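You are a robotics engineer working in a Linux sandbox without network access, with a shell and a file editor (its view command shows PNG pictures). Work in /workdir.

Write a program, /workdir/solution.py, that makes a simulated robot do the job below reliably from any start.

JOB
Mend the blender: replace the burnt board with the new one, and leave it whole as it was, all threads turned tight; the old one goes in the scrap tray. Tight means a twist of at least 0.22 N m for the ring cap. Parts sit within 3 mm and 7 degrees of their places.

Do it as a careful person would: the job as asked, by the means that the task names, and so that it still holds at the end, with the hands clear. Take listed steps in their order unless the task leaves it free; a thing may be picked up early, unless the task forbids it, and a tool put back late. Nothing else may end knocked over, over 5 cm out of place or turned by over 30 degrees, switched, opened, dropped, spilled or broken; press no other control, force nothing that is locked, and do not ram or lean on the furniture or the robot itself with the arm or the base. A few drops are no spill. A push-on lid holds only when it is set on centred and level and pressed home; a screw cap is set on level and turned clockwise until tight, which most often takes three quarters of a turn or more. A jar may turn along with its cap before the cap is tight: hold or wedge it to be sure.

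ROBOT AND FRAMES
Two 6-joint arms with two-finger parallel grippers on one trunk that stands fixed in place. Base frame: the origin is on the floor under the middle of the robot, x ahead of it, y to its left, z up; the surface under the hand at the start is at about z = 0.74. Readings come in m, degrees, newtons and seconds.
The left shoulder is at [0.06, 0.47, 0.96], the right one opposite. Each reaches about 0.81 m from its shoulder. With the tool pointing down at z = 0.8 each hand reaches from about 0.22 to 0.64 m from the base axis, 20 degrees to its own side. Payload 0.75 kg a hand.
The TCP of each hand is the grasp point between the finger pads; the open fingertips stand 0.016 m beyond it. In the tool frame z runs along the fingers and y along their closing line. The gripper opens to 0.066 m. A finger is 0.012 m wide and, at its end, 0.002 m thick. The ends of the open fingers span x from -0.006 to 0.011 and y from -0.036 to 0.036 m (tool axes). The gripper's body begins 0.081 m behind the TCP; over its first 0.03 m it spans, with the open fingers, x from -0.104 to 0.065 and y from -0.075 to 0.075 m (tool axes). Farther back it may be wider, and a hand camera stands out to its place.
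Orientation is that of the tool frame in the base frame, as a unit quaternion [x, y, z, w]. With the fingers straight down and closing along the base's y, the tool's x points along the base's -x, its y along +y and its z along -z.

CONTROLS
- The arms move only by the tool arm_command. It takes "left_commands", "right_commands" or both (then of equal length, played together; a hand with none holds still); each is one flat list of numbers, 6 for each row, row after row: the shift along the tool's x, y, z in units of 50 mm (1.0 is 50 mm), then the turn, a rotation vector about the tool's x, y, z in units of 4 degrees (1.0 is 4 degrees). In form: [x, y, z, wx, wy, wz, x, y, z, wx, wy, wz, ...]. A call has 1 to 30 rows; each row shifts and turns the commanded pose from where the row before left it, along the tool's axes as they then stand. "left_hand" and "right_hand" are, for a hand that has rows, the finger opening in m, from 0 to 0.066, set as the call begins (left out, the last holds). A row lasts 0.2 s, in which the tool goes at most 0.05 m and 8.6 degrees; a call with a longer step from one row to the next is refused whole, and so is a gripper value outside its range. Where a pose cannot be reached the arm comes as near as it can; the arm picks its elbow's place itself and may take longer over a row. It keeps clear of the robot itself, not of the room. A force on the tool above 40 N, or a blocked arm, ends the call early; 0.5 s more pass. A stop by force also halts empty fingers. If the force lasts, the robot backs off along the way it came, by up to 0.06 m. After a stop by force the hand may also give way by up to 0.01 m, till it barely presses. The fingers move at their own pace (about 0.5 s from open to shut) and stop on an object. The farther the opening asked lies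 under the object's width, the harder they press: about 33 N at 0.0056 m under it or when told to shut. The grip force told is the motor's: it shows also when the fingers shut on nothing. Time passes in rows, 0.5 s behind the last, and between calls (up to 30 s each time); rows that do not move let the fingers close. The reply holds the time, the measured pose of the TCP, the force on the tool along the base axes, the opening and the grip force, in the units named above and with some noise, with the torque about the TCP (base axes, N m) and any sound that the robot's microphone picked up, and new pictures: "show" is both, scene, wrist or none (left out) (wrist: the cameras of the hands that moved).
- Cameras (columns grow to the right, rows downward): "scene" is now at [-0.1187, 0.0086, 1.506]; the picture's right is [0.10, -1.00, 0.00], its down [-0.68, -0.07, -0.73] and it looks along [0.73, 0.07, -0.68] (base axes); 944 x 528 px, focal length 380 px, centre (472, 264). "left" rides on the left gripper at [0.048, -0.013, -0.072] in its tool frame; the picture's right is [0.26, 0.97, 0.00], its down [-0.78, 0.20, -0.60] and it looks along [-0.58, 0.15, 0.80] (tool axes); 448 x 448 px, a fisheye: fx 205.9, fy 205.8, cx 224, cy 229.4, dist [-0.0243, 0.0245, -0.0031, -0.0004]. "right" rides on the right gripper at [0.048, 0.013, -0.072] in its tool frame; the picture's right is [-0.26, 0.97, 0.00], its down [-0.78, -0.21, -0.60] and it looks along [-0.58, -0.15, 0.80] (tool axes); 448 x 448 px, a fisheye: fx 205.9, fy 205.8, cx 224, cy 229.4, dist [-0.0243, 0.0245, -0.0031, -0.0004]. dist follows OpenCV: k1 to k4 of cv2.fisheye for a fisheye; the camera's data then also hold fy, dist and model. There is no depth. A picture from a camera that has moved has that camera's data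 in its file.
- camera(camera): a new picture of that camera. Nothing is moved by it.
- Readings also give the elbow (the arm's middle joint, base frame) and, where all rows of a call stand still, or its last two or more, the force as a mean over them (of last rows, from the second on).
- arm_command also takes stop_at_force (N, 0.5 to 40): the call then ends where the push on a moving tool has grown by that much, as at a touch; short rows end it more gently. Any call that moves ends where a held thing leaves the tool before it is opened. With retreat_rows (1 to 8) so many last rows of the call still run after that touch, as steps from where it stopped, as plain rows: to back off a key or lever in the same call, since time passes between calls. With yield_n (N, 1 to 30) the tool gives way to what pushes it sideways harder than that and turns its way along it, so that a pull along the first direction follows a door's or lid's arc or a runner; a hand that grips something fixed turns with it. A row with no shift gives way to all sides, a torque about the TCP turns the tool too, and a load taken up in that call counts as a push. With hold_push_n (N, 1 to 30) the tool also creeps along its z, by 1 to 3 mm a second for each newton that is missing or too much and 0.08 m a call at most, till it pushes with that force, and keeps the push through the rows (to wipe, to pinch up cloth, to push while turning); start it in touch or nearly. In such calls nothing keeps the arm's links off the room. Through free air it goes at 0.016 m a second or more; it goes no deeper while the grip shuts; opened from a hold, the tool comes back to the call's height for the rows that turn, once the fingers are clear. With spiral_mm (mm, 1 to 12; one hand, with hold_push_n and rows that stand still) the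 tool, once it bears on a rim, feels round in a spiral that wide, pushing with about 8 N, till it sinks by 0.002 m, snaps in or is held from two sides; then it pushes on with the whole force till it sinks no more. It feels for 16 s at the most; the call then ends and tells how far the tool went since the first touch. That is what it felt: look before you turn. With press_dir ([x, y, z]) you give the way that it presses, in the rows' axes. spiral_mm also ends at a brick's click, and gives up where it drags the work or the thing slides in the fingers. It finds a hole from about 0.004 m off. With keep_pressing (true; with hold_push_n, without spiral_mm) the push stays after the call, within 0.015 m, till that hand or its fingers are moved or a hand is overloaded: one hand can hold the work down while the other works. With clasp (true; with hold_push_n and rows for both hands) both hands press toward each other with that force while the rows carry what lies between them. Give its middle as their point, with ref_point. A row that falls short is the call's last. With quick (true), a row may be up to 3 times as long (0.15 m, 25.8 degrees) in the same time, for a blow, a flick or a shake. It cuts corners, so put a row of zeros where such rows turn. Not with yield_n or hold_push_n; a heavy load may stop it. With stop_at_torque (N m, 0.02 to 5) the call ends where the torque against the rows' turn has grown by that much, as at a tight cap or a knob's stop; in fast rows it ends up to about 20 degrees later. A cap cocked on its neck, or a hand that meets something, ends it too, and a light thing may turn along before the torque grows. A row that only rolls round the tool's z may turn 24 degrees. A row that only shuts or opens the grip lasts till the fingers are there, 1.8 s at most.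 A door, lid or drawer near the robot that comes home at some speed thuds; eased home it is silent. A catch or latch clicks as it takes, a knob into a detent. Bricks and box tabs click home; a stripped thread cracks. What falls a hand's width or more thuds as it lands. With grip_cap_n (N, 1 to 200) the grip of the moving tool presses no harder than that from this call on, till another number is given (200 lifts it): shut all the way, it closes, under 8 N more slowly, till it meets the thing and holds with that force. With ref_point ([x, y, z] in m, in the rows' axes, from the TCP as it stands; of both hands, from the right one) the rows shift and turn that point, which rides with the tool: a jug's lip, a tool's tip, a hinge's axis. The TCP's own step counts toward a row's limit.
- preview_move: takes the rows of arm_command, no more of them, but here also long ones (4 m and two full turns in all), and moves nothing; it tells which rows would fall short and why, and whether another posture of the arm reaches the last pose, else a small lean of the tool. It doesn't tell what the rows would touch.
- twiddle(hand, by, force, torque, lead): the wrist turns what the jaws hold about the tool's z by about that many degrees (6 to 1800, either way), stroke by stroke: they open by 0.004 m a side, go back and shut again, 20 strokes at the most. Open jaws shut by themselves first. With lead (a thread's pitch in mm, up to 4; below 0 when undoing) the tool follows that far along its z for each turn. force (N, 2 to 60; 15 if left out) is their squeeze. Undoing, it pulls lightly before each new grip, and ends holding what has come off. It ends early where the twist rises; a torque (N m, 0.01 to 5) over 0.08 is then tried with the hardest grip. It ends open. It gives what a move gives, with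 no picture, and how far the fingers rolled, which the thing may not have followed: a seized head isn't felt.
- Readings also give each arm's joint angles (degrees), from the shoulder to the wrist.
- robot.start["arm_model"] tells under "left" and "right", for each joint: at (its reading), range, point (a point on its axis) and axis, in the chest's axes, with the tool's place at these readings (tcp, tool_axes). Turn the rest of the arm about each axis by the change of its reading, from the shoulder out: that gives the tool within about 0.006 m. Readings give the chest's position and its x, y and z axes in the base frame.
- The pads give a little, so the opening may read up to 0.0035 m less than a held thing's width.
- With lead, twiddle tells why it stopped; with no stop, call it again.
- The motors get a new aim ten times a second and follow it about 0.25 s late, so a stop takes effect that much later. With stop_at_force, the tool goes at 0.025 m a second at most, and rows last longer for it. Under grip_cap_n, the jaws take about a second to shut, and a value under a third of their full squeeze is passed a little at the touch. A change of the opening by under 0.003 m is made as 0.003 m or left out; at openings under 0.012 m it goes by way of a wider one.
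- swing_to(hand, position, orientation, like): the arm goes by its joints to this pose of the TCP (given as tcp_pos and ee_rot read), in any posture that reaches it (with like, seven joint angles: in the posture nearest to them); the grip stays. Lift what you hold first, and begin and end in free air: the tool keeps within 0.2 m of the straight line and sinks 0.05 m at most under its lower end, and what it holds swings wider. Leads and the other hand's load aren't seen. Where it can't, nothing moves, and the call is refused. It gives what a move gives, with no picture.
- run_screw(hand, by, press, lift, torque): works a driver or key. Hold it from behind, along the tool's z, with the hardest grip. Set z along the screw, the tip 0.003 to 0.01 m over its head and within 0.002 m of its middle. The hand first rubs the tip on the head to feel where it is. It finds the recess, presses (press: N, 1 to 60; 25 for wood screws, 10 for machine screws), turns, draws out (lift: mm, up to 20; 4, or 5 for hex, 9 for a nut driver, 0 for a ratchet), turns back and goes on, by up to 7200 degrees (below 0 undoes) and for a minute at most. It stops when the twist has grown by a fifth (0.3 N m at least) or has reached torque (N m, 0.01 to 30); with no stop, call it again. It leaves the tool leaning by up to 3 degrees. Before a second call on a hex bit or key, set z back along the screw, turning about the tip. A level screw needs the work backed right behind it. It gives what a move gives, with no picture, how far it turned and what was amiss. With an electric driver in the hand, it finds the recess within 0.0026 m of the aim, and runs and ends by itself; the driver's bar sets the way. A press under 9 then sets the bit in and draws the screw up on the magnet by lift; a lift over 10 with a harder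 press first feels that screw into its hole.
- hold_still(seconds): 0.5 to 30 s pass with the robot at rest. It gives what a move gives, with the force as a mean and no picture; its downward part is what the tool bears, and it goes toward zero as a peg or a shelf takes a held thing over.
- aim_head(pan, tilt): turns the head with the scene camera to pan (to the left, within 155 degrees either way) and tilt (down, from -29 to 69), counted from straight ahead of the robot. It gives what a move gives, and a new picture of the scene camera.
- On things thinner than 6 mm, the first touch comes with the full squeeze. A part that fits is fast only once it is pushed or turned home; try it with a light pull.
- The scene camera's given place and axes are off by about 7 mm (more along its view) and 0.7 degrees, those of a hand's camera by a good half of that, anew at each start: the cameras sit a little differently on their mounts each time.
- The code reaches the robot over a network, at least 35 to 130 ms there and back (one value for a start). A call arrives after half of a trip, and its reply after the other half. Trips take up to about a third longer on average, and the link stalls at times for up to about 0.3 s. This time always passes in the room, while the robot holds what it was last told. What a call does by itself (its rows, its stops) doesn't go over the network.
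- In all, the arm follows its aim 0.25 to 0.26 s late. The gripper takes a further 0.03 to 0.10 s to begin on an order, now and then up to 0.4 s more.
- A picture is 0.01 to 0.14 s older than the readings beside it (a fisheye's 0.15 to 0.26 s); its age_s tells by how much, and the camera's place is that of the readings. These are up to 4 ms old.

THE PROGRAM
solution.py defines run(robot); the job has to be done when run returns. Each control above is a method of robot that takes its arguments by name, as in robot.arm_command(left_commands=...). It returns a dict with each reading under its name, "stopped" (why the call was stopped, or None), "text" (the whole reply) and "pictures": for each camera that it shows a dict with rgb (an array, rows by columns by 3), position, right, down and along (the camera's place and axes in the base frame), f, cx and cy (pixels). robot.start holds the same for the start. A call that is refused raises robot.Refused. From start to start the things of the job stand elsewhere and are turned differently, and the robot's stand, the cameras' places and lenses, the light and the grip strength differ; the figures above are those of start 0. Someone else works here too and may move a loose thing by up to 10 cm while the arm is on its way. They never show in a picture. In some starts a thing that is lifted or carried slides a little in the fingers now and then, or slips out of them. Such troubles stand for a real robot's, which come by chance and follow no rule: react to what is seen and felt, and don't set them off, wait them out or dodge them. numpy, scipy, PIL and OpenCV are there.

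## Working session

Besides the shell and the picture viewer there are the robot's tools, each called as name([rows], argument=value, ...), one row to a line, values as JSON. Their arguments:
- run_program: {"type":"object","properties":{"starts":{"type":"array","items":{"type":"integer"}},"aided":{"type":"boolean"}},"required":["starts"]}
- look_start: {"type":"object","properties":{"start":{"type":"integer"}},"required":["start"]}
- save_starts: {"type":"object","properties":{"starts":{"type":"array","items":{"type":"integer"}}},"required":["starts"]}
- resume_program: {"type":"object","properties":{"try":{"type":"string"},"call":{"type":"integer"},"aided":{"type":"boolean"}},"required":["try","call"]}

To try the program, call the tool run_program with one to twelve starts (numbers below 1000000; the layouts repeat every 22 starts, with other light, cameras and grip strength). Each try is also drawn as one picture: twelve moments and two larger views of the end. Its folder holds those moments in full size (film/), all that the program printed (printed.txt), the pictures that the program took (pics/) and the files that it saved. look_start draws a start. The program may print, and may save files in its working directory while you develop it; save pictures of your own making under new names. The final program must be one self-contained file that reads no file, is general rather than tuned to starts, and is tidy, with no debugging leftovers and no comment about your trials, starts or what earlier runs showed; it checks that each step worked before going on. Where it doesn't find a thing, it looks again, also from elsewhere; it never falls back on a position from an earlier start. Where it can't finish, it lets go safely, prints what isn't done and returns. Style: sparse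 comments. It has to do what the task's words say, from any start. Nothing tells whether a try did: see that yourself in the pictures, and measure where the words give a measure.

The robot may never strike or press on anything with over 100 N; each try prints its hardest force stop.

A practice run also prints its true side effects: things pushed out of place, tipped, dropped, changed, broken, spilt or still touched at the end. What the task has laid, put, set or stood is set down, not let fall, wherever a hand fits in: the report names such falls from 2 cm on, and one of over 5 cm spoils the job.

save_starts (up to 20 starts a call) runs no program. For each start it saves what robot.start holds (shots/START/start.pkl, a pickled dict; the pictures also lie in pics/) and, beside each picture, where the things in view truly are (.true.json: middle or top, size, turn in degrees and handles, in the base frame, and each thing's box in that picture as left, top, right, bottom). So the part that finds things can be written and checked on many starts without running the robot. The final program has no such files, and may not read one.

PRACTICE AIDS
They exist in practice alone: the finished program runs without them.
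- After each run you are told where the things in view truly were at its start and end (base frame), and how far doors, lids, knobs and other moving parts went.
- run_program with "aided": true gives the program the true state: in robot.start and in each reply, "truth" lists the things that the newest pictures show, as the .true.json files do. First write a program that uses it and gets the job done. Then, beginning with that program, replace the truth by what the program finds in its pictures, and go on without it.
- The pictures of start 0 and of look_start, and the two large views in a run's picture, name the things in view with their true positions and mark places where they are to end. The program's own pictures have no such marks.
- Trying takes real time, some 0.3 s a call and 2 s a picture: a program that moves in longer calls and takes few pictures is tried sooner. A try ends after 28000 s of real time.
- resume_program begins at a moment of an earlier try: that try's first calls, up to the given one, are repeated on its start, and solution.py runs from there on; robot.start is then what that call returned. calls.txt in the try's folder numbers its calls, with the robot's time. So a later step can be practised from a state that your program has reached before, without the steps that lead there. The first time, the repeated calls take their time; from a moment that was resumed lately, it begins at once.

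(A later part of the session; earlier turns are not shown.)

```bash
cd /workdir; ls; wc -l src/*.py; cat src/10_geom.py src/20_arm.py
```

```text
dev
pics
runs
shots
solution.py
src
start0
   80 src/10_geom.py
  304 src/20_arm.py
  168 src/30_sight.py
  116 src/35_things.py
   87 src/40_calib.py
  249 src/50_bench.py
  505 src/60_job.py
 1509 total
"""Mends the blender: opens it, swaps the burnt board for the new one and closes it again.

Poses are pairs (position, axes) in the base frame, in metres; angles are degrees unless they are joint angles.
"""
from contextlib import suppress
from itertools import combinations, product, takewhile

import cv2
import numpy as np
from scipy.optimize import least_squares, lsq_linear
from scipy.spatial import ConvexHull, KDTree
from scipy.spatial.transform import Rotation

EX, EY, EZ = np.eye(3)
FLAT = np.array([1.0, 1.0, 0.0])
DOWN = np.diag([-1.0, 1.0, -1.0])
TABLE = 0.74


class Trouble(Exception):
    """A step could not be done."""


def turn(vector):
    return Rotation.from_rotvec(vector).as_matrix()


def about(axis, degrees):
    return turn(np.asarray(axis) * np.radians(degrees))


def rotvec(R):
    return Rotation.from_matrix(R).as_rotvec()


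def norm(v):
    return np.linalg.norm(v, axis=-1)


def unit(v):
    return v / (norm(v)[..., None] + 1e-12)


def bearing(v):
    return np.degrees(np.arctan2(v[1], v[0]))


def heading(degrees):
    return about(EZ, degrees)[:, 0]


def wrap(degrees, period=360):
    return (degrees + period / 2) % period - period / 2


def at_height(p, z):
    return np.array([p[0], p[1], z])


def leaning(azimuth, lean, roll=0):
    """Tool axes with the fingers leaning from straight down toward the azimuth."""
    return about(EZ, azimuth) @ about(EY, -lean) @ DOWN @ about(EZ, roll)


def between(start, end, step, angle):
    """Poses on the straight way from one pose to another."""
    spin = rotvec(end[1] @ start[1].T)
    n = int(np.ceil(max(norm(end[0] - start[0]) / step, np.degrees(norm(spin)) / angle, 1)))
    return [(start[0] + (end[0] - start[0]) * t, turn(spin * t) @ start[1]) for t in np.arange(1, n + 1) / n]


def lattice(*axes):
    return np.array(list(product(*axes)), float)


def outside(planes, points):
    """How far the points lie outside a convex solid, at the least."""
    return (points @ planes[:, :3].T + planes[:, 3]).max(1)


# Arm kinematics: joint places in the upright zero posture, from the shoulder.
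SHOULDER = {"left": np.array([0.06, 0.47, 0.96]), "right": np.array([0.06, -0.47, 0.96])}
HANDED = {"left": -1.0, "right": 1.0}
ELBOW, FOREARM, HAND = np.array([0.0596, 0, 0.3]), 0.3, 0.1997
LINKS = np.array([[0, 0, 0], ELBOW, [0, 0, 0], [0, 0, FOREARM], [0, 0, 0], [0, 0, HAND]])
LIMITS = np.radians([[-172, -101, 14, -172, -102, -172], [172, 69, 175, 172, 123, 172]])
EASY = np.radians([0, 0, 90, 0, 60, 0])

# Hand geometry in tool axes; a finger has its pad at y = 0.
FINGER = np.vstack([lattice((-0.002, 0.009), (0, 0.002), [0.0165]), lattice((-0.016, 0.018), (0, 0.02), [-0.025]),
                    lattice((-0.028, 0.023), (0, 0.044), (-0.045, -0.081))])
SOLIDS = [np.vstack([lattice((-0.032, 0.032), (-0.075, 0.075), (-0.081, -0.125)), lattice([0.045], [0], (-0.081, -0.125))]),
          lattice((-0.108, -0.03), (-0.028, 0.028), (-0.081, -0.15)), lattice((0.03, 0.066), (-0.03, 0.03), (-0.062, -0.1)),
          lattice((-0.04, 0.04), (-0.04, 0.04), (-0.125, -0.23))]
FINGER_PLANES, *SOLID_PLANES = [ConvexHull(corners).equations for corners in [FINGER] + SOLIDS]
PAD, OPEN = np.array([0.0036, 0, 0.0115]), 0.066


def fingers(width):
    return [(FINGER + EY * width / 2) * [1, side, 1] for side in (1, -1)]


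def chain(side, q):
    """Tool position, tool axes, joint places and joint axes at the joint angles q."""
    p, R, places, axes = SHOULDER[side], np.eye(3), [], []
    for i, (angle, link) in enumerate(zip(q, LINKS)):
        c, s = np.cos(angle), np.sin(angle)
        places.append(p)
        if i in (0, 3, 5):
            s *= HANDED[side]
            axes.append(R[:, 2] * HANDED[side])
            R = R @ [[c, -s, 0], [s, c, 0], [0, 0, 1]]
        else:
            axes.append(R[:, 1])
            R = R @ [[c, 0, s], [0, 1, 0], [-s, 0, c]]
        p = p + R @ link
    return p, R, np.array(places), np.array(axes)


def lag(side, q):
    """Reading minus command while a joint moves in its positive and in its negative sense; it grows with the links' levers."""
    p, _, places, _ = chain(side, q)
    upper, fore, tool = np.diff(np.vstack([places[[0, 2, 4]], p]), axis=0) @ unit((places[4] - places[0]) * FLAT)
    return np.radians([[-0.11, 1.35 * upper + 0.4 * tool, -0.04, -0.05, 0.9 * tool - 0.16, -0.1],
                       [0.14, 0.55 + 5.35 * upper + 3.5 * fore + tool, 0.65 + 0.4 * tool, 0.05, 0.3 + 0.65 * tool, 0.1]])


def inverse(side, p, R):
    """The two sets of joint angles for a tool pose; none if it is out of reach."""
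    wrist = p - HAND * R[:, 2] - SHOULDER[side]
    upper, skew = norm(ELBOW), np.arctan2(ELBOW[0], ELBOW[2])
    cosine = (wrist @ wrist - upper**2 - FOREARM**2) / (2 * upper * FOREARM)
    if abs(cosine) > 1:
        return np.zeros((0, 6))
    bend, pan = np.arccos(cosine), np.arctan2(wrist[1], wrist[0])
    rise = np.arctan2(norm(wrist[:2]), wrist[2]) - skew
    rise -= np.arctan2(FOREARM * np.sin(bend), upper + FOREARM * np.cos(bend))
    M = (turn(EZ * pan) @ turn(EY * (rise + bend + skew))).T @ R
    a, b, c = np.arctan2(M[1, 2], M[0, 2]), np.arccos(np.clip(M[2, 2], -1, 1)), np.arctan2(M[2, 1], -M[2, 0])
    s = HANDED[side]
    return np.array([[s * pan, rise, bend + skew, s * a, b, s * c],
                     [s * pan, rise, bend + skew, s * a + np.pi, -b, s * c + np.pi]])


class Arm:
    """One arm, moved in calibrated coordinates with its joint friction made up for."""

    def __init__(self, robot, readings, side):
        self.robot, self.readings, self.side = robot, readings, side
        self.offset, self.shift = np.zeros(6), np.zeros(3)
        self.command, self.clearing, self.heard = self.joints(), None, ""
        p, R = self.pose()
        lens = readings["pictures"][side]
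        self.eye = (lens["position"] - p) @ R, R.T @ np.array([lens["right"], lens["down"], lens["along"]]).T

    def read(self, name):
        return self.readings[f"{self.side}_{name}"]

    def joints(self):
        q = np.radians(np.delete(self.read("joint angles"), 2))
        p, _, places, axes = chain(self.side, q)
        J = np.cross(axes, p - places)
        return q + J @ np.linalg.solve(J.T @ J + 0.03 * np.eye(3), self.read("tcp_pos") - p)

    def pose(self, q=None):
        p, R, _, _ = chain(self.side, (self.joints() if q is None else q) + self.offset)
        return p + self.shift, R

    def outward(self, p):
        return bearing(p - self.shift - SHOULDER[self.side])

    def solve(self, p, R, near=EASY):
        options = wrap(inverse(self.side, p - self.shift, R) - self.offset, 2 * np.pi)
        options = options[((options > LIMITS[0]) & (options < LIMITS[1])).all(1)]
        return options[abs(options - near).sum(1).argmin()] if len(options) else None

    def reaches(self, *poses):
        """Whether the poses are in reach with room to spare at every joint, the wrist well bent and always one way."""
        q = [self.solve(*pose) for pose in poses]
        if any(angles is None for angles in q):
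            return False
        spare, wrist = np.minimum(q - LIMITS[0], LIMITS[1] - q), np.array(q)[:, 4]
        return (spare > np.radians([5, 3, 12, 8, 5, 8])).all() and (wrist * np.sign(wrist[0]) > 0.22).all()

    def clearance(self, q, obstacles, width, load=None):
        """Least distance of hand, load and forearm from the obstacles (points with radii), and of the hand from the table."""
        p, R, places, _ = chain(self.side, q + self.offset)
        local = (obstacles[:, :3] - p - self.shift) @ R
        gaps = [outside(FINGER_PLANES, np.c_[local[:, 0], abs(local[:, 1]) - width / 2, local[:, 2]])]
        gaps += [outside(planes, local) for planes in SOLID_PLANES + ([] if load is None else [load.equations])]
        along, seen = unit(places[4] - places[2]), obstacles[:, :3] - self.shift - places[2]
        gaps.append(norm(seen - np.clip(seen @ along, 0, FOREARM)[:, None] * along) - 0.04)
        above = p[2] + self.shift[2] + (np.vstack(SOLIDS) @ R[2]).min() - TABLE - 0.008
        return np.min(gaps - obstacles[:, 3], initial=above)

    def bulk(self):
        """Points with radii that cover the hand and forearm."""
        p, R, places, _ = chain(self.side, self.joints() + self.offset)
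        corners = [(a + b) / 2 for solid in SOLIDS + fingers(self.read("grip_width")) for a, b in product(solid, solid)]
        shell, forearm = np.unique(np.round(corners, 2), axis=0) @ R.T + p, np.linspace(*places[[4, 2]], 7)
        return np.vstack([np.c_[points + self.shift, np.full(len(points), r)] for points, r in ((shell, 0.008), (forearm, 0.045))])

    def rows(self, a, b):
        """The rows from one joint command to another, each with the command at its end."""
        (p, R), (p1, R1) = chain(self.side, a)[:2], chain(self.side, b)[:2]
        row = np.r_[R.T @ (p1 - p) / 0.05, np.degrees(rotvec(R.T @ R1)) / 4]
        if norm(row[:3]) < 0.8 and norm(row[3:]) < 2.1 and abs(b - a).max() < 0.15:
            return [(row, b)]
        return self.rows(a, (a + b) / 2) + self.rows((a + b) / 2, b)

    def send(self, commands, still=2, **options):
        """Plays joint commands as rows of tool motion."""
        stops = [self.command, *commands]
        stops += stops[-1:] * still
        rows = [row for a, b in zip(stops, stops[1:]) for row in self.rows(a, b)]
        for i in range(0, len(rows), 30):
            part, ends = zip(*rows[i:i + 30])
            reply = self.robot.arm_command(**{f"{self.side}_commands": np.ravel(part).tolist()}, **options)
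            self.readings.update(reply)
            self.heard += "".join(line for line in reply["text"].splitlines() if line.startswith("heard"))
            self.command = self.joints() if reply["stopped"] else ends[-1]
            if reply["stopped"]:
                raise Trouble(f"the {self.side} arm stopped: {reply['stopped']}")

    def plan(self, poses):
        path = [self.joints()]
        for p, R in poses:
            q = self.solve(p, R, path[-1])
            if q is None or abs(q - path[-1]).max() > 1.5:
                raise Trouble(f"the {self.side} arm cannot reach {p.round(3)}")
            path.append(q)
        return path[1:]

    def track(self, path):
        """Follows joint angles, leading each joint by its friction."""
        at, command, commands, sense = self.joints(), self.command, [], np.zeros(6)
        for q in path:
            moving, lags = np.sign(q - at) * (abs(q - at) > 6e-4), lag(self.side, q)
            lead = np.where(moving > 0, *lags)
            if (moving * (moving - sense)).any():
                commands.append(np.where(moving != 0, at - 0.85 * lead - 0.15 * lags.mean(0), command))
            at, sense = np.where(moving != 0, q, at), np.where(moving != 0, moving, sense)
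            command = np.where(moving != 0, q - lead, command)
            commands.append(command)
        self.send(commands)

    def line(self, p, R, step=0.02):
        """Goes straight to a pose; returns by how much the tool stays off it."""
        self.track(self.plan(between(self.pose(), (p, R), step, 5)))
        return self.pose()[0] - p

    def error(self, p, R, point=PAD):
        at, axes = self.pose()
        return at + axes @ point - p - R @ point

    def bears(self):
        return self.read("wrist_force")[2] > 8

    def eased(self, p, R, point):
        """Shoulder and elbow overshoot when they reverse; a pose close to the given one that spares them this, if there is one."""
        q = self.joints()
        goal, (_, _, places, axes) = self.solve(p, R, q), chain(self.side, q + self.offset)
        J = np.hstack([np.cross(axes, p - self.shift + R @ point - places) / 0.0006, axes / 0.02]).T
        for spared in ([1, 2], [1]) if goal is not None and abs(goal - q).max() < 0.1 else ():
            sense = np.isin(range(6), spared) * (self.command - self.slack(q))
            step = lsq_linear(J, J @ (goal - q), (np.where(sense > 0, 0, -1), np.where(sense < 0, 0, 1)), "bvls")
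            if step.cost < 0.5:
                return self.pose(q + step.x)
        return p, R

    def steer(self, p, R, point, gain=0.3):
        """Goes to a pose and returns the error at a point of the tool; what the joints miss by is made up for next time."""
        aim = self.eased(p, R, point)
        self.line(*aim)
        error, q = self.error(p, R, point), self.joints()
        if not self.bears():
            self.command = self.command + gain * (q - self.solve(*aim, q)) * (2 if norm(error) > 0.006 else 1)
        return error

    def settle(self, p, R, within=0.001, point=PAD):
        for _ in range(4):
            error = norm(self.steer(p, R, point) * [1, 1, 0.6])
            if error < within:
                break
        if error > 0.006:
            raise Trouble(f"the {self.side} hand does not get to {p.round(3)}")

    def lower(self, p, R, to=0.0, point=PAD, step=0.003, guided=0.0):
        """Comes down in short steps to a height above a pose, or until the tool bears on something; returns its height."""
        level = height = self.error(p, R, point)[2]
        for _ in range(int((height - to) / step) + 4):
            level = max(min(level, height) - step, to)
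            before, height = height, level + self.steer(p + EZ * level, R, point, 0.3 * (level > guided))[2]
            if height < to + 0.001 or height - level > 0.007 or (self.bears() and before - height < 0.6 * step):
                break
        return height

    def slack(self, q):
        """The command under which no joint creeps."""
        return q - lag(self.side, q).mean(0)

    def relax(self, **options):
        self.send([self.slack(self.joints())], **options)

    def swing(self, q):
        """Goes to the joint angles by the robot's own planning, after which the command is known exactly."""
        p, R = chain(self.side, q)[:2]
        like = np.insert(np.degrees(q), 2, 0).tolist()
        self.readings.update(self.robot.swing_to(
            hand=self.side, position=p.tolist(), orientation=Rotation.from_matrix(R).as_quat().tolist(), like=like))
        self.command = q

    def resync(self):
        """The robot's commanded pose drifts as rows turn and shift it; this sets it anew where the arm is."""
        with suppress(self.robot.Refused):
            self.swing(self.slack(self.joints()))

    def ascent(self, q):
        """Postures that take the hand straight up as far as it goes, and from there back over the shoulder."""
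        while True:
            yield q
            p, R = self.pose(q)
            wrist = p - self.shift - HAND * R[:, 2] - SHOULDER[self.side]
            spare = np.sqrt(max(0.603**2 - (wrist[2] + 0.03)**2, 0)) - norm(wrist[:2])
            higher = self.solve(p + EZ * 0.03 + unit(wrist * FLAT) * min(spare, 0), R, q)
            if higher is None or abs(higher - q).max() > 0.6 or p[2] > 1.05:
                break
            q = higher
        yield from np.linspace(q, np.r_[q[0], np.radians([-20, 95]), q[3:]], 9)[1:]

    def route(self, goal, obstacles, load):
        """Joint angles that lead to the goal clear of the obstacles, as low as may be."""
        start, width = self.joints(), self.read("grip_width")
        tips = np.vstack(fingers(width) + ([] if load is None else [load.points]))

        def room(q):
            p, R = self.pose(q)
            return min(self.clearance(q, obstacles, width, load), p[2] + (tips @ R[2]).min() - TABLE)

        def clear(q):
            return room(q) >= min(0.025, *[gap - 0.003 + 0.15 * norm(self.pose(q)[0] - p) for gap, p in ends])

        def crossing(a, b):
            """The wrist passes its stretched posture by the pitch joint alone."""
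            near = min(a, b, key=lambda q: abs(q[4]))
            return [a] + [np.r_[near[:4], 0.2 * np.sign(q[4]), near[5]] for q in (a, b) if a[4] * b[4] < 0] + [b]

        ends = [(room(q), self.pose(q)[0]) for q in (start, goal)]
        up, down = [list(takewhile(lambda q: room(q) > min(gap - 0.004, 0.008), self.ascent(q)))
                    for q, (gap, _) in zip((start, goal), ends)]
        for i, j in sorted(product(range(len(up)), range(len(down))), key=lambda pair: sum(pair) + 0.1 * max(pair)):
            stops = crossing(up[i], down[j])
            steps = np.vstack([np.linspace(a, b, int(abs(b - a).max() / 0.04) + 2) for a, b in zip(stops, stops[1:])])
            if all(clear(q) for k in range(8) for q in steps[k::8]):
                return up[1:i] + stops + down[:j][::-1]
        raise Trouble(f"the {self.side} arm finds no way to {ends[1][1].round(3)}")

    def travel(self, p, R, obstacles, load=None):
        goal = self.solve(p, R)
        if goal is None:
            raise Trouble(f"the {self.side} arm cannot reach {p.round(3)}")
        self.clearing = None
        self.send([self.slack(q) for q in self.route(goal, obstacles, load)])
        if abs(self.joints() - goal).max() > 0.2:
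            self.swing(self.slack(goal))
        self.resync()
        self.clearing = p, R

    def withdraw(self):
        """Goes up, and then back to the last pose in free air."""
        if self.clearing:
            p, R = self.pose()
            self.line(at_height(p, max(p[2], self.clearing[0][2])), R, 0.006)
            self.line(*self.clearing, 0.01)

    def grip(self, width):
        self.send([], still=3, **{f"{self.side}_hand": float(width)})
        return self.read("grip_width")

    def look(self):
        self.relax(show="wrist")
        return Shot(self.readings["pictures"][self.side], self)
```

```bash
cd /workdir; cat src/30_sight.py src/35_things.py
```

```text
class Shot:
    """A picture; one from a hand camera follows that arm's calibration."""

    def __init__(self, picture, arm=None):
        self.lens, self.arm = picture, arm
        self.image = picture["rgb"].astype(np.float32)
        self.mask = np.ones(self.image.shape[:2], np.uint8)
        if arm:
            self.q, self.width = arm.joints(), arm.read("grip_width")
            self.cover_hand()

    def cover_hand(self):
        v, u = np.indices(self.mask.shape)
        self.mask = np.uint8((np.hypot(u - self.lens["cx"], v - self.lens["cy"]) < 220) & (v < 400))
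        for corners in fingers(self.width):
            corners = np.maximum(corners, [-1, -1, -0.06])
            points = np.vstack([np.linspace(a, b, 6) for a, b in combinations(corners, 2)])
            uv = self.pixels((points - self.arm.eye[0]) @ self.arm.eye[1])
            cv2.fillConvexPoly(self.mask, cv2.convexHull(np.int32(uv.round())), 0)
        self.mask = cv2.erode(self.mask, np.ones((5, 5)))

    def camera(self):
        if not self.arm:
            return np.array(self.lens["position"]), np.array([self.lens[k] for k in ("right", "down", "along")]).T
        p, R = self.arm.pose(self.q)
        return p + R @ self.arm.eye[0], R @ self.arm.eye[1]

    def bend(self, angle):
        return angle * np.polyval(np.r_[self.lens["dist"][::-1], 1], angle**2) if self.arm else np.tan(angle)

    def pixels(self, local):
        off = np.hypot(local[..., 0], local[..., 1]) + 1e-12
        scale = self.lens["f"] * self.bend(np.minimum(np.arctan2(off, local[..., 2]), 1.5)) / off
        return local[..., :2] * scale[..., None] + [self.lens["cx"], self.lens["cy"]]

    def rays(self, uv):
        flat, angles = (uv - [self.lens["cx"], self.lens["cy"]]) / self.lens["f"], np.linspace(0, 1.4, 500)
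        angle = np.interp(norm(flat), self.bend(angles), angles)
        return np.c_[unit(flat) * np.sin(angle)[:, None], np.cos(angle)]

    def project(self, points):
        c, C = self.camera()
        return self.pixels((points - c) @ C)

    def sample(self, uv, image=None):
        return cv2.remap(self.image if image is None else image, np.float32(uv), None, cv2.INTER_LINEAR)

    def shows(self, uv):
        return self.sample(uv.reshape(len(uv), -1, 2), self.mask).reshape(uv.shape[:-1]) > 0


# Colour weights. An outline's rows hold a point, its tangent and the colour that rises toward the tangent's left.
LIGHT, PALE = np.array([0.33, 0.34, 0.33]), np.array([0.5, -1, 0.5])
BLUE, RED, GOLD = np.array([-0.5, -0.5, 1]), np.array([1, -0.5, -0.5]), np.array([1, -0.4, -0.6])
GREEN, MIRRORED = np.array([-0.3, 0.8, -0.6]), np.array([1, 1, -1, -1, -1, 1, 1, 1, 1])


def edge(a, b, colour, count):
    a, b = np.array(a, float), np.array(b, float)
    points = a + (b - a) * ((np.arange(count) + 0.5) / count)[:, None]
    return np.hstack([points, np.tile(np.r_[unit(b - a), colour], (count, 1))])


def oblong(x, y, z, colour, spacing, centre=(0, 0), corner=0.002):
    sides = []
    for s in (1, -1):
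        for a, b in (([x / 2, corner - y / 2], [x / 2, y / 2 - corner]), ([x / 2 - corner, y / 2], [corner - x / 2, y / 2])):
            a, b = np.r_[np.multiply(a, s) + centre, z], np.r_[np.multiply(b, s) + centre, z]
            sides.append(edge(a, b, colour, max(1, round(norm(b - a) / spacing))))
    return np.vstack(sides)


def circle(radius, z, colour, count):
    a = np.linspace(0, 2 * np.pi, count, endpoint=False)
    return np.c_[radius * np.cos(a), radius * np.sin(a), z + 0 * a, -np.sin(a), np.cos(a), 0 * a, np.tile(colour, (count, 1))]


def silhouette(centre, size, colour, eye):
    """The edges that bound a box as seen from a point above it."""
    corners = centre + lattice(*[(-s / 2, s / 2) for s in size])
    corners = corners[ConvexHull((corners - eye)[:, :2] / (eye - corners)[:, 2:]).vertices]
    return np.vstack([edge(a, b, colour, int(norm(b - a) / 0.003)) for a, b in zip(corners, np.roll(corners, -1, 0))])


def placed(outline, p, R):
    return np.hstack([outline[:, :3] @ R.T + p, outline[:, 3:6] @ R.T, outline[:, 6:]])


def trace(project, outline):
    """Where an outline lies in a picture, and the normals there."""
    uv = project(outline[:, :3])
    tangent = unit(project(outline[:, :3] + 1e-4 * outline[:, 3:6]) - uv)
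    return uv, tangent[:, ::-1] * [1, -1]


def nearest_edges(shot, uv, normal, colour, reach):
    """The picture's edges of the right colour sense near the given points, and their strengths."""
    steps = np.arange(-reach - 1.5, reach + 1.6, 0.5)
    line = uv[:, None] + steps[:, None] * normal[:, None]
    profile = sum(shot.sample(line + k * normal[:, None, ::-1] * [1, -1]) for k in (-1, 0, 1)) / 3
    profile = np.einsum("ijk,ik->ij", profile, colour)
    slope, steps = profile[:, 3:] - profile[:, :-3], steps[:-3] + 0.75
    before, middle, after = slope[:, :-2], slope[:, 1:-1], slope[:, 2:]
    worth = ((middle > before) & (middle >= after)) * middle.clip(0)**0.5 * np.exp(-(steps[1:-1] / reach)**2)
    best = np.arange(len(uv)), worth.argmax(1)
    a, b, c = before[best], middle[best], after[best]
    offset = steps[1:-1][best[1]] + 0.25 * (a - c) / np.minimum(a - 2 * b + c, -1e-6)
    return uv + offset.clip(-reach - 1, reach + 1)[:, None] * normal, b * (worth.max(1) > 0)


def search(outline, shots, centre, span, yaws=(0,), step=0.002, count=1):
    """The best places for an upright outline within the span around a point: (score, position, axes)."""
    n, pad = np.int32(np.broadcast_to(span, 2) / step), int(norm(outline[:, :2]).max() / step) + 2
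    grid = np.stack(np.meshgrid(*[np.arange(-k - pad, k + pad + 1) * step for k in n], [0], indexing="ij"), -1)[:, :, 0]
    kinds, kind = np.unique(outline[:, [2, 6, 7, 8]].round(4), axis=0, return_inverse=True)
    fields = []
    for height, *colour in kinds:
        total, views = 0, 0.5
        for shot in shots:
            uv = shot.project(grid + centre + EZ * height)
            flat = cv2.GaussianBlur(shot.sample(uv, cv2.blur(shot.image @ np.float32(colour), (2, 2))), (0, 0), 1)
            slope, shown = np.dstack(np.gradient(flat)), shot.shows(uv)[..., None]
            total, views = total + shown * slope / (norm(slope)[..., None] + 3), views + shown
        fields.append(np.float32(total / views))
    scores = np.zeros((len(yaws), *(2 * n + 1)), np.float32)
    for score, yaw in zip(scores, yaws):
        for row, k in zip(placed(outline, 0, about(EZ, yaw)), kind.ravel()):
            i, j = np.int32((row[:2] / step).round()) + pad
            part = fields[k][i:i + score.shape[0], j:j + score.shape[1]]
            score += part[..., 1] * np.float32(row[3]) - part[..., 0] * np.float32(row[4])
    best, found = scores.max(0) / len(outline), []
    for _ in range(count):
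        i, j = np.unravel_index(best.argmax(), best.shape)
        found.append((best[i, j], grid[i + pad, j + pad] + centre, about(EZ, yaws[scores[:, i, j].argmax()])))
        best[max(i - pad, 0):i + pad, max(j - pad, 0):j + pad] = -1
    return found


def refine(outline, shots, p, R, spread, reaches=(8, 5, 3, 2, 2)):
    """Fits an outline's pose, loose by the spread (m and degrees, its own axes); also tells how much of it was seen."""
    spread, x = np.r_[spread[:3], np.radians(spread[3:]), 0.3] + 1e-6, np.zeros(7)
    eyes = [(shot.camera()[0] - p) @ R for shot in shots]
    faces = [outline(eye) if callable(outline) else outline if eye[2] > 0 else outline * MIRRORED for eye in eyes]

    def pose(x):
        return p + R @ x[:3], R @ turn(x[3:6])

    def misfit(x):
        at, axes = pose(x)
        gaps = [((shot.project(points @ axes.T + at) - uv) * normal).sum(1) for shot, points, uv, normal in seen]
        return np.concatenate(gaps) + x[6]

    for reach in reaches:
        seen, shown = [], 0
        for shot, face in zip(shots, faces):
            uv, normal = trace(shot.project, placed(face, *pose(x)))
            found, strength = nearest_edges(shot, uv, normal, face[:, 6:], reach)
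            good = shot.shows(uv) & (strength > 4)
            seen.append((shot, face[good, :3], found[good], normal[good]))
            shown += shot.shows(uv).sum()
        for _ in range(3):
            gaps = misfit(x)
            J = np.array([misfit(x + d) - gaps for d in np.diag(spread * 1e-3)]) * 1e3
            weight = 1 / (1 + (gaps / (0.3 * reach))**2)
            x = x - spread * np.linalg.solve((J * weight) @ J.T + np.eye(7), (J * weight) @ gaps + x / spread)
    return (abs(misfit(x)) < 1).sum() / max(shown, 0.6 * len(faces[0])), *pose(x)


# Outlines of the things. Boards have x toward the contacts and z out of the bare back; the others count from their top.
CONTACTS = np.vstack([oblong(0.008, 0.003, 0.0008, GOLD, 0.003, (0.0212, y), 0.001) for y in 0.0044 * np.arange(-2.5, 3)])
CONTACT_ROW = oblong(0.008, 0.025, 0.0008, GOLD, 0.0016, (0.0212, 0), 0.001)
NEW_EDGES, BURNT_EDGES = [oblong(0.052, 0.03, 0.0008, colour, 0.004) for colour in (GREEN, GOLD / 2 - LIGHT / 2)]
BLOCK_EDGES = oblong(0.044, 0.07, 0, LIGHT + PALE, 0.005, corner=0.004)
BLOCK = np.vstack([BLOCK_EDGES, oblong(0.002, 0.0306, 0, -LIGHT, 0.002, corner=0.0007)])
TRAY = oblong(0.128, 0.169, 0, RED, 0.008, corner=0.005)
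NEST = np.vstack([oblong(0.067, 0.075, 0, BLUE, 0.006, corner=0.004), oblong(0.067, 0.107, -0.0195, PALE + LIGHT / 2, 0.006)])
KNOB = np.vstack([circle(0.01545, 0, -LIGHT, 32), circle(0.018, 0, PALE + LIGHT / 2, 24)])
RING = np.vstack([circle(0.0257, 0, PALE + LIGHT / 3, 48), circle(0.0046, 0, -LIGHT, 8)])
SHELL = np.vstack([circle(0.02505, 0, PALE + LIGHT / 3, 40), circle(0.0221, 0, -LIGHT, 32)])
BODY_RIM = circle(0.0284, -0.007, PALE + LIGHT / 2, 40)
FITTINGS = [([-0.006, 0, 0.0056], (0.0065, 0.0348, 0.0113), -LIGHT), ([0.0105, 0, 0.0056], (0.008, 0.0175, 0.0113), GOLD)]
BODY = np.vstack([BODY_RIM] + [oblong(x, y, z / 2, colour, 0.003, centre[:2], 0.001) for centre, (x, y, z), colour in FITTINGS])
SEAM = circle(0.0285, 0.1005, -LIGHT, 60)[20:41]
# Heights of the tops of the things where they belong.
BLOCK_TOP, TRAY_TOP, NEST_TOP, BODY_TOP, SHELL_TOP, RING_TOP, KNOB_TOP = 0.757, 0.775, 0.7655, 0.873, 0.941, 0.953, 0.967
WHOLE = np.vstack([NEST, placed(KNOB, EZ * (KNOB_TOP - NEST_TOP), np.eye(3)),
                   placed(RING[:48:2], EZ * (RING_TOP - NEST_TOP), np.eye(3))])
UPRIGHT, OVERTURNED = np.array([-EZ, EY, EX]).T, np.diag([1.0, -1.0, -1.0])


def open_body(eye):
    return np.vstack([BODY_RIM] + [silhouette(*fitting, eye) for fitting in FITTINGS])


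def box(x, y, z):
    return lattice(*[np.linspace(a, b, int((b - a) / 0.009) + 2) for a, b in ((-x / 2, x / 2), (-y / 2, y / 2), z)])


def drum(radius, z):
    return np.vstack([circle(radius, h, LIGHT, 14)[:, :3] for h in np.linspace(*z, int((z[1] - z[0]) / 0.012) + 2)])


def hand(p, R, grasp):
    """The tool pose for a thing's pose and a grasp: the pads' middle and the tool's axes, in the thing's axes."""
    return p + R @ (grasp[0] - grasp[1] @ PAD), R @ grasp[1]


class Thing:
    """A thing's outlines from near and far, its bulk, its height when it lies on the table, and where it is."""

    def __init__(self, name, outline, solid, rest, period=0, rough=None):
        self.name, self.outline, self.solid, self.rest, self.period = name, outline, solid, rest, period
        self.rough = outline if rough is None else rough
        self.yaws = np.arange(-period / 2, period / 2, 6) if period else [0]
        self.p, self.R, self.seated = None, np.eye(3), False
        self.arm, self.grasp, self.width = None, None, 0

    def gripped(self):
        return self.arm.read("grip_width") > self.width - 0.004

    def points(self):
        return np.c_[self.solid @ self.R.T + self.p, np.full(len(self.solid), 0.003)]

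    def fit(self, shots, starts, spread, least=0.45, **options):
        """Takes the pose that fits the pictures best; tells whether it fits well enough."""
        spread = np.multiply(spread, [1, 1, 1, 1, 1, self.period > 0])
        support, p, R = max((refine(self.outline, shots, *start, spread, **options) for start in starts), key=lambda fit: fit[0])
        if support > least:
            self.p, self.R = p, R
        return support > least

    def measure(self, shots):
        _, p, R = search(self.rough, shots, self.p, 0.02, self.yaws, 0.001)[0]
        return self.fit(shots, [(p, R if self.period else self.R)], [0.003, 0.003, 0.004, 0.5, 0.5, 5])

    def measure_held(self, shot):
        starts = [(self.p + self.R @ [x, 0, z], self.R) for x, z in ((0, 0), (0.004, 0), (-0.004, 0), (0, -0.004))]
        return self.fit([shot], starts, [0.003, 0.001, 0.002, 0.3, 0.7, 0], reaches=(5, 3, 2, 2))

    def follow(self):
        """Takes the pose from the hand that holds it."""
        p, R = self.arm.pose()
        self.R = R @ self.grasp[1].T
        self.p = p + R @ PAD - self.R @ self.grasp[0]

    def attach(self, arm):
        p, R = arm.pose()
        self.arm, self.grasp = arm, ((p + R @ PAD - self.p) @ self.R, self.R.T @ R)

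    def centre(self):
        """The fingers have pushed it to their middle."""
        closing = self.grasp[1][:, 1]
        self.grasp = self.grasp[0] - closing * (closing @ self.grasp[0]), self.grasp[1]

    def in_tool(self, points):
        return (points - self.grasp[0]) @ self.grasp[1] + PAD


class Board(Thing):
    """A circuit board, which may lie on either face and turn in the fingers."""

    def __init__(self, name, edges):
        super().__init__(name, np.vstack([edges, CONTACTS]), box(0.052, 0.03, (-0.009, 0.001)), TABLE + 0.005, 360,
                         np.vstack([edges, CONTACT_ROW]))

    def measure(self, shots):
        places = [search(self.rough, shots, at_height(self.p, TABLE + z), 0.02, self.yaws, 0.001)[0] for z in (0.001, 0.007, 0.014)]
        starts = [(p, R @ about(EY, pitch)) for (_, p, R), pitch in product(places, (0, 11, -11))]
        if not self.fit(shots, starts, [0.003, 0.003, 0.004, 8, 8, 5]):
            return False
        heat_sink = lattice((-0.022, -0.019, -0.016), (-0.008, -0.004, 0, 0.004, 0.008), [0]) @ self.R.T + self.p
        _, green, blue = np.mean([shot.sample(shot.project(heat_sink[None])) for shot in shots], axis=(0, 1, 2))
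        if green < 1.4 * blue:
            self.R = self.R @ OVERTURNED
        return True

    def measure_held(self, shot):
        turned = [turn(self.R @ self.grasp[1][:, 1] * np.radians(angle)) for angle in (0, 10, -10)]
        pads = self.p + self.R @ self.grasp[0]
        starts = [(pads + T @ (self.p - pads), T @ self.R) for T in turned]
        free = np.where(abs(self.grasp[1][:, 1]) > 0.7, 0.0008, 0.012)
        return self.fit([shot], starts, [*free, 15, 20, 4], reaches=(5, 3, 2, 2, 1.5, 1.5))
```

```bash
cd /workdir; cat src/50_bench.py
```

```text
def tour(arm, number):
    """Varied poses that look down on the arm's side of the table from above all things."""
    for k in range(14 * number, 14 * number + 14):
        a, b, c, d, e = (k * np.sqrt([2, 3, 5, 7, 11]) + 0.5) % 1
        azimuth = HANDED[arm.side] * (55 * a - 5)
        sight = leaning(azimuth + 360 * c, 28 * d)[:, 2]
        R = about(sight, 240 * e - 120) @ turn(np.cross(-EZ, sight)) @ leaning(azimuth, 20 * b - 15)
        yield at_height(SHOULDER[arm.side] + heading(azimuth) * (0.3 + 0.25 * b), 1.05 + 0.04 * d), R


def raised(pose, height):
    return pose[0] + EZ * height, pose[1]


CELL = 0.01
CELLS = np.stack(np.meshgrid(np.arange(0.1, 0.8, CELL), np.arange(-0.5, 0.8, CELL), [TABLE], indexing="ij"), -1)[:, :, 0]
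CEILING = lattice(np.arange(0.25, 0.9, 0.03), np.arange(-0.6, 0.7, 0.03), [0.98], [0])


def bare_table(shots, near):
    """The cells that most pictures show in the colour that the table has around the given place."""
    uv = [shot.project(CELLS) for shot in shots]
    shown = np.array([shot.shows(u) for shot, u in zip(shots, uv)])
    hue = np.diff(np.log([shot.sample(u, cv2.blur(shot.image, (3, 3))) + 5 for shot, u in zip(shots, uv)]), axis=-1)
    usual = np.median(hue[shown & (norm((CELLS - near)[..., :2]) < 0.25)], axis=0)
    return (shown & (norm(hue - usual) < 0.22)).sum(0) >= np.maximum(3, 0.4 * shown.sum(0))


class Bench:
    """The two arms and what is known of the things; looking, picking up and putting down."""

    def __init__(self, robot):
        readings = dict(robot.start)
        self.left, self.right = self.arms = [Arm(robot, readings, side) for side in ("left", "right")]
        nest = np.vstack([box(0.067, 0.075, (-0.008, 0)), box(0.067, 0.107, (-0.02, -0.019))])
        body = np.vstack([drum(0.028, (-0.1, 0)), box(0.006, 0.036, (0, 0.011)) - EX * 0.006, box(0.005, 0.005, (0, 0.09))])
        self.nest = Thing("blender", WHOLE, nest, NEST_TOP, 180)
        self.body = Thing("open body", open_body, body, BODY_TOP, 360, BODY)
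        self.knob = Thing("knob", KNOB, drum(0.019, (-0.013, 0)), TABLE + 0.013)
        self.ring = Thing("ring cap", RING, drum(0.0255, (-0.012, 0)), TABLE + 0.012)
        self.shell = Thing("shell", SHELL, drum(0.027, (-0.075, 0)), TABLE + 0.075)
        self.board, self.burnt = Board("new board", NEW_EDGES), Board("burnt board", BURNT_EDGES)
        self.block = Thing("board block", BLOCK, box(0.044, 0.07, (-0.008, 0)), BLOCK_TOP, 180, BLOCK_EDGES)
        self.tray = Thing("scrap tray", TRAY, TRAY[:, :3] * 0.97, TRAY_TOP, 180)
        self.things = [self.nest, self.body, self.knob, self.ring, self.shell, self.board, self.burnt, self.block, self.tray]
        self.cloud, self.room = CEILING, np.zeros(CELLS.shape[:2])
        self.tours, self.close_ups = dict.fromkeys(self.arms, 0), []

    def home(self, arm):
        azimuth = -HANDED[arm.side] * 15
        return at_height(SHOULDER[arm.side] + heading(azimuth) * 0.28, 1.08), leaning(azimuth, 0)

    def held(self, arm):
        return next((thing for thing in self.things if thing.arm is arm), None)

    def standing(self, ignored=None):
        return [thing for thing in self.things if thing.p is not None and not thing.arm and thing is not ignored]

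    def obstacles(self, ignored=None):
        return np.vstack([self.cloud] + [thing.points() for thing in self.standing(ignored)])

    def surroundings(self, arm):
        return np.vstack([self.obstacles()] + [other.bulk() for other in self.arms if other is not arm])

    def travel(self, arm, pose):
        thing = self.held(arm)
        arm.travel(*pose, self.surroundings(arm), thing and ConvexHull(thing.in_tool(thing.solid)))

    def retire(self, *arms):
        for arm in arms:
            if norm(arm.pose()[0] - self.home(arm)[0]) > 0.025:
                self.travel(arm, self.home(arm))

    def fits(self, arm, poses, width, obstacles, margin=0.0):
        return arm.reaches(*poses) and all(arm.clearance(arm.solve(*pose), obstacles, width) > margin for pose in poses)

    def look_around(self, arm):
        shots, obstacles = [], np.vstack([self.surroundings(arm), CEILING])
        self.tours[arm] += 1
        for k, pose in enumerate(tour(arm, self.tours[arm] - 1)):
            if self.fits(arm, [pose], OPEN, obstacles, 0.025):
                self.travel(arm, pose)
                arm.grip((OPEN, 0.03)[k % 2])
                shots.append(arm.look())
        self.retire(arm)
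        return shots

    def candidates(self, thing, *views):
        """The likeliest places of a thing on the table, apart from those of other things."""
        found = [place for shots in views if shots for place in search(
            thing.rough, shots, np.array([0.47, 0.12, thing.rest]), (0.3, 0.56), thing.yaws[::2], count=4)]
        places, taken = [], [other.p for other in self.standing(thing) if other is not self.tray]
        for _, p, R in sorted(found, key=lambda place: -place[0]):
            if all(norm(p - other) > 0.02 for other in taken):
                taken.append(p)
                places.append((p, R if thing.period else thing.R))
        return places

    def survey(self):
        """Calibrates both arms, puts them in one frame, and finds the things and the free table."""
        clouds, views, bare = [], [], False
        for arm in self.arms:
            arm.swing(arm.solve(*self.home(arm)))
        for arm in self.arms:
            shots = self.look_around(arm)
            cloud = calibrate(arm, shots)
            p, R = self.candidates(self.nest, shots)[0]
            for _ in range(2):
                support, p, R = refine(WHOLE, shots, p, about(EZ, bearing(R[:, 0])), [0.005] * 3 + [0.3, 0.3, 8], (5, 3, 2, 2))
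            if support < 0.3:
                raise Trouble("the blender is not to be seen")
            if arm is self.left:
                self.nest.p, self.nest.R = at_height(p, NEST_TOP), about(EZ, bearing(R[:, 0]))
            arm.shift += self.nest.p - p
            clouds.append(cloud + self.nest.p - p)
            views.append(shots)
            bare = bare | bare_table(shots, self.nest.p)
        self.room = cv2.distanceTransform(np.pad(np.uint8(bare), 1), cv2.DIST_L2, 5)[1:-1, 1:-1] * CELL
        for part, top in ((self.body, BODY_TOP), (self.shell, SHELL_TOP), (self.ring, RING_TOP), (self.knob, KNOB_TOP)):
            part.p, part.R = at_height(self.nest.p, top), self.nest.R
        for thing, seen in ((self.block, views[:1]), (self.tray, views[1:]), (self.board, views)):
            thing.p, thing.R = self.candidates(thing, *seen)[0]
        cloud = np.vstack(clouds)
        cloud = cloud[(cloud[:, 2] > TABLE + 0.025) & (cloud[:, 0] > 0.25)]
        known = np.vstack([thing.points()[:, :3] for thing in self.standing()])
        cloud = cloud[(KDTree(known).query(cloud)[0] > 0.03) & (KDTree(cloud).query(cloud, 5)[0][:, -1] < 0.025)]
        self.cloud = np.c_[cloud, np.full(len(cloud), 0.015)]

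    def vantages(self, arm, thing):
        """Two poses from which the hand camera looks steeply down on a thing from near, and from different sides."""
        obstacles, azimuth, options = self.surroundings(arm), arm.outward(thing.p), []
        screens = obstacles[norm(obstacles[:, :3] - thing.p) > 0.04]
        for back, lean, swing, roll in product((0.07, 0.11, 0.16, 0.24), (0, 15, 30, 45), (0, 45, -45), (0, 60, -60, 130, -130)):
            R = leaning(azimuth + swing, lean, roll)
            p = thing.p - R @ [0.005, 0, back]
            sight = p + R @ arm.eye[0] - thing.p
            cost = np.degrees(np.arccos(unit(sight)[2])) + 200 * back + 0.03 * abs(roll - swing) + 0.1 * lean
            options.append((cost, (p, R), sight))
        chosen = []
        for _, pose, sight in sorted(options, key=lambda option: option[0]):
            if all(unit(sight) @ unit(other) < 0.92 for _, other in chosen) and self.fits(arm, [pose], OPEN, obstacles, 0.015):
                seen = screens[:, :3] - thing.p
                if norm(seen - np.clip(seen @ sight / (sight @ sight), 0, 1)[:, None] * sight).min() > 0.015:
                    chosen.append((pose, sight))
                    if len(chosen) == 2:
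                        return [pose for pose, _ in chosen]
        return []

    def inspect(self, arm, thing):
        """Measures a thing's pose from near; tells whether it is there."""
        self.retire(*[other for other in self.arms if other is not arm])
        self.close_ups = []
        for pose in self.vantages(arm, thing):
            self.travel(arm, pose)
            if not self.close_ups:
                arm.grip(OPEN)
            self.close_ups.append(arm.look())
        return bool(self.close_ups) and thing.measure(self.close_ups)

    def whereabouts(self, thing):
        """Places to look for a thing: where it was, what is seen from there, and what is seen on looking around."""
        yield thing.p, thing.R
        yield from self.candidates(thing, self.close_ups)[:2]
        self.retire(*self.arms)
        yield from self.candidates(thing, *[self.look_around(arm) for arm in self.arms])[:4]

    def find(self, thing, arm=None):
        """Finds a thing and measures its pose with the given arm's camera or else the nearer one's; returns that arm."""
        last = thing.p, thing.R
        for thing.p, thing.R in self.whereabouts(thing):
            viewer = arm or min(self.arms, key=lambda arm: norm(thing.p - SHOULDER[arm.side]) - 0.05 * (arm is self.left))
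            if self.inspect(viewer, thing):
                return viewer
        thing.p, thing.R = last
        raise Trouble(f"the {thing.name} is not to be found")

    def glance(self, shot, thing, height=0.0007):
        """Corrects a thing's pose by one picture."""
        if not thing.fit([shot], [(thing.p, thing.R)], [0.002, 0.002, height, 0.4, 0.4, 1.5], 0.33):
            raise Trouble(f"the {thing.name} is not where it was")

    def check_hold(self, thing):
        """Makes sure that a thing is still in the fingers, and measures how it sits there; returns the picture."""
        arm, shot = thing.arm, thing.arm.look()
        if not thing.gripped():
            raise Trouble(f"the {thing.name} has left the fingers")
        thing.centre()
        thing.follow()
        thing.measure_held(shot)
        thing.attach(arm)
        return shot

    def take(self, arm, thing, grasp, width, aim=None):
        """Comes down on a thing from above and grips it, aiming with the hand camera at it or at what it stands in."""
        aim = aim or thing
        self.travel(arm, raised(hand(thing.p, thing.R, grasp), 0.04))
        arm.grip(min(width + 0.018, OPEN))
        arm.settle(*raised(hand(thing.p, thing.R, grasp), 0.032), 0.003)
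        before = aim.p
        self.glance(arm.look(), aim)
        if aim is not thing:
            thing.p = thing.p + aim.p - before
        pose = hand(thing.p, thing.R, grasp)
        arm.settle(*raised(pose, 0.018), 0.002)
        if arm.lower(*pose) > 0.004:
            raise Trouble(f"the fingers do not get down beside the {thing.name}")
        arm.relax()
        thing.width = arm.grip(0)
        if not -0.007 < thing.width - width < 0.003:
            thing.seated &= thing.width > 0.005
            raise Trouble(f"the fingers have not got the {thing.name}")
        arm.relax()
        thing.attach(arm)

    def lift(self, thing, way, step=0.006):
        arm = thing.arm
        arm.clearing = arm.pose()[0] + way, arm.pose()[1]
        arm.line(*arm.clearing, step)
        if not thing.gripped():
            raise Trouble(f"the {thing.name} has left the fingers")
        thing.seated = False

    def let_go(self, thing, p, R, seated=True):
        """Leaves a thing in the given pose."""
        arm = thing.arm
        arm.relax()
        thing.p, thing.R, thing.seated, thing.arm = p, R, seated, None
        arm.grip(min(thing.width + 0.016, OPEN))
        arm.line(*raised(arm.pose(), 0.033), 0.008)

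    def put(self, thing, p, R, into=None):
        """Sets a thing down by touch."""
        arm = thing.arm
        self.travel(arm, raised(hand(p, R, thing.grasp), 0.045))
        shot = self.check_hold(thing)
        if into:
            self.glance(shot, into, 0.002)
        pose = hand(p, R, thing.grasp)
        arm.settle(*raised(pose, 0.012), 0.003)
        if arm.lower(*pose, -0.016) > 0.008:
            raise Trouble(f"the {thing.name} does not get down")
        self.let_go(thing, p, R, False)

    def spots(self, near, room, ignored=None):
        """Free places on the table, the nearest first."""
        cells = CELLS[::3, ::3][self.room[::3, ::3] > 0.055]
        taken = np.vstack([thing.points()[:, :2] for thing in self.standing(ignored)])
        cells = cells[KDTree(taken).query(cells[:, :2])[0] > room]
        return cells[norm((cells - near)[:, :2]).argsort()]
```

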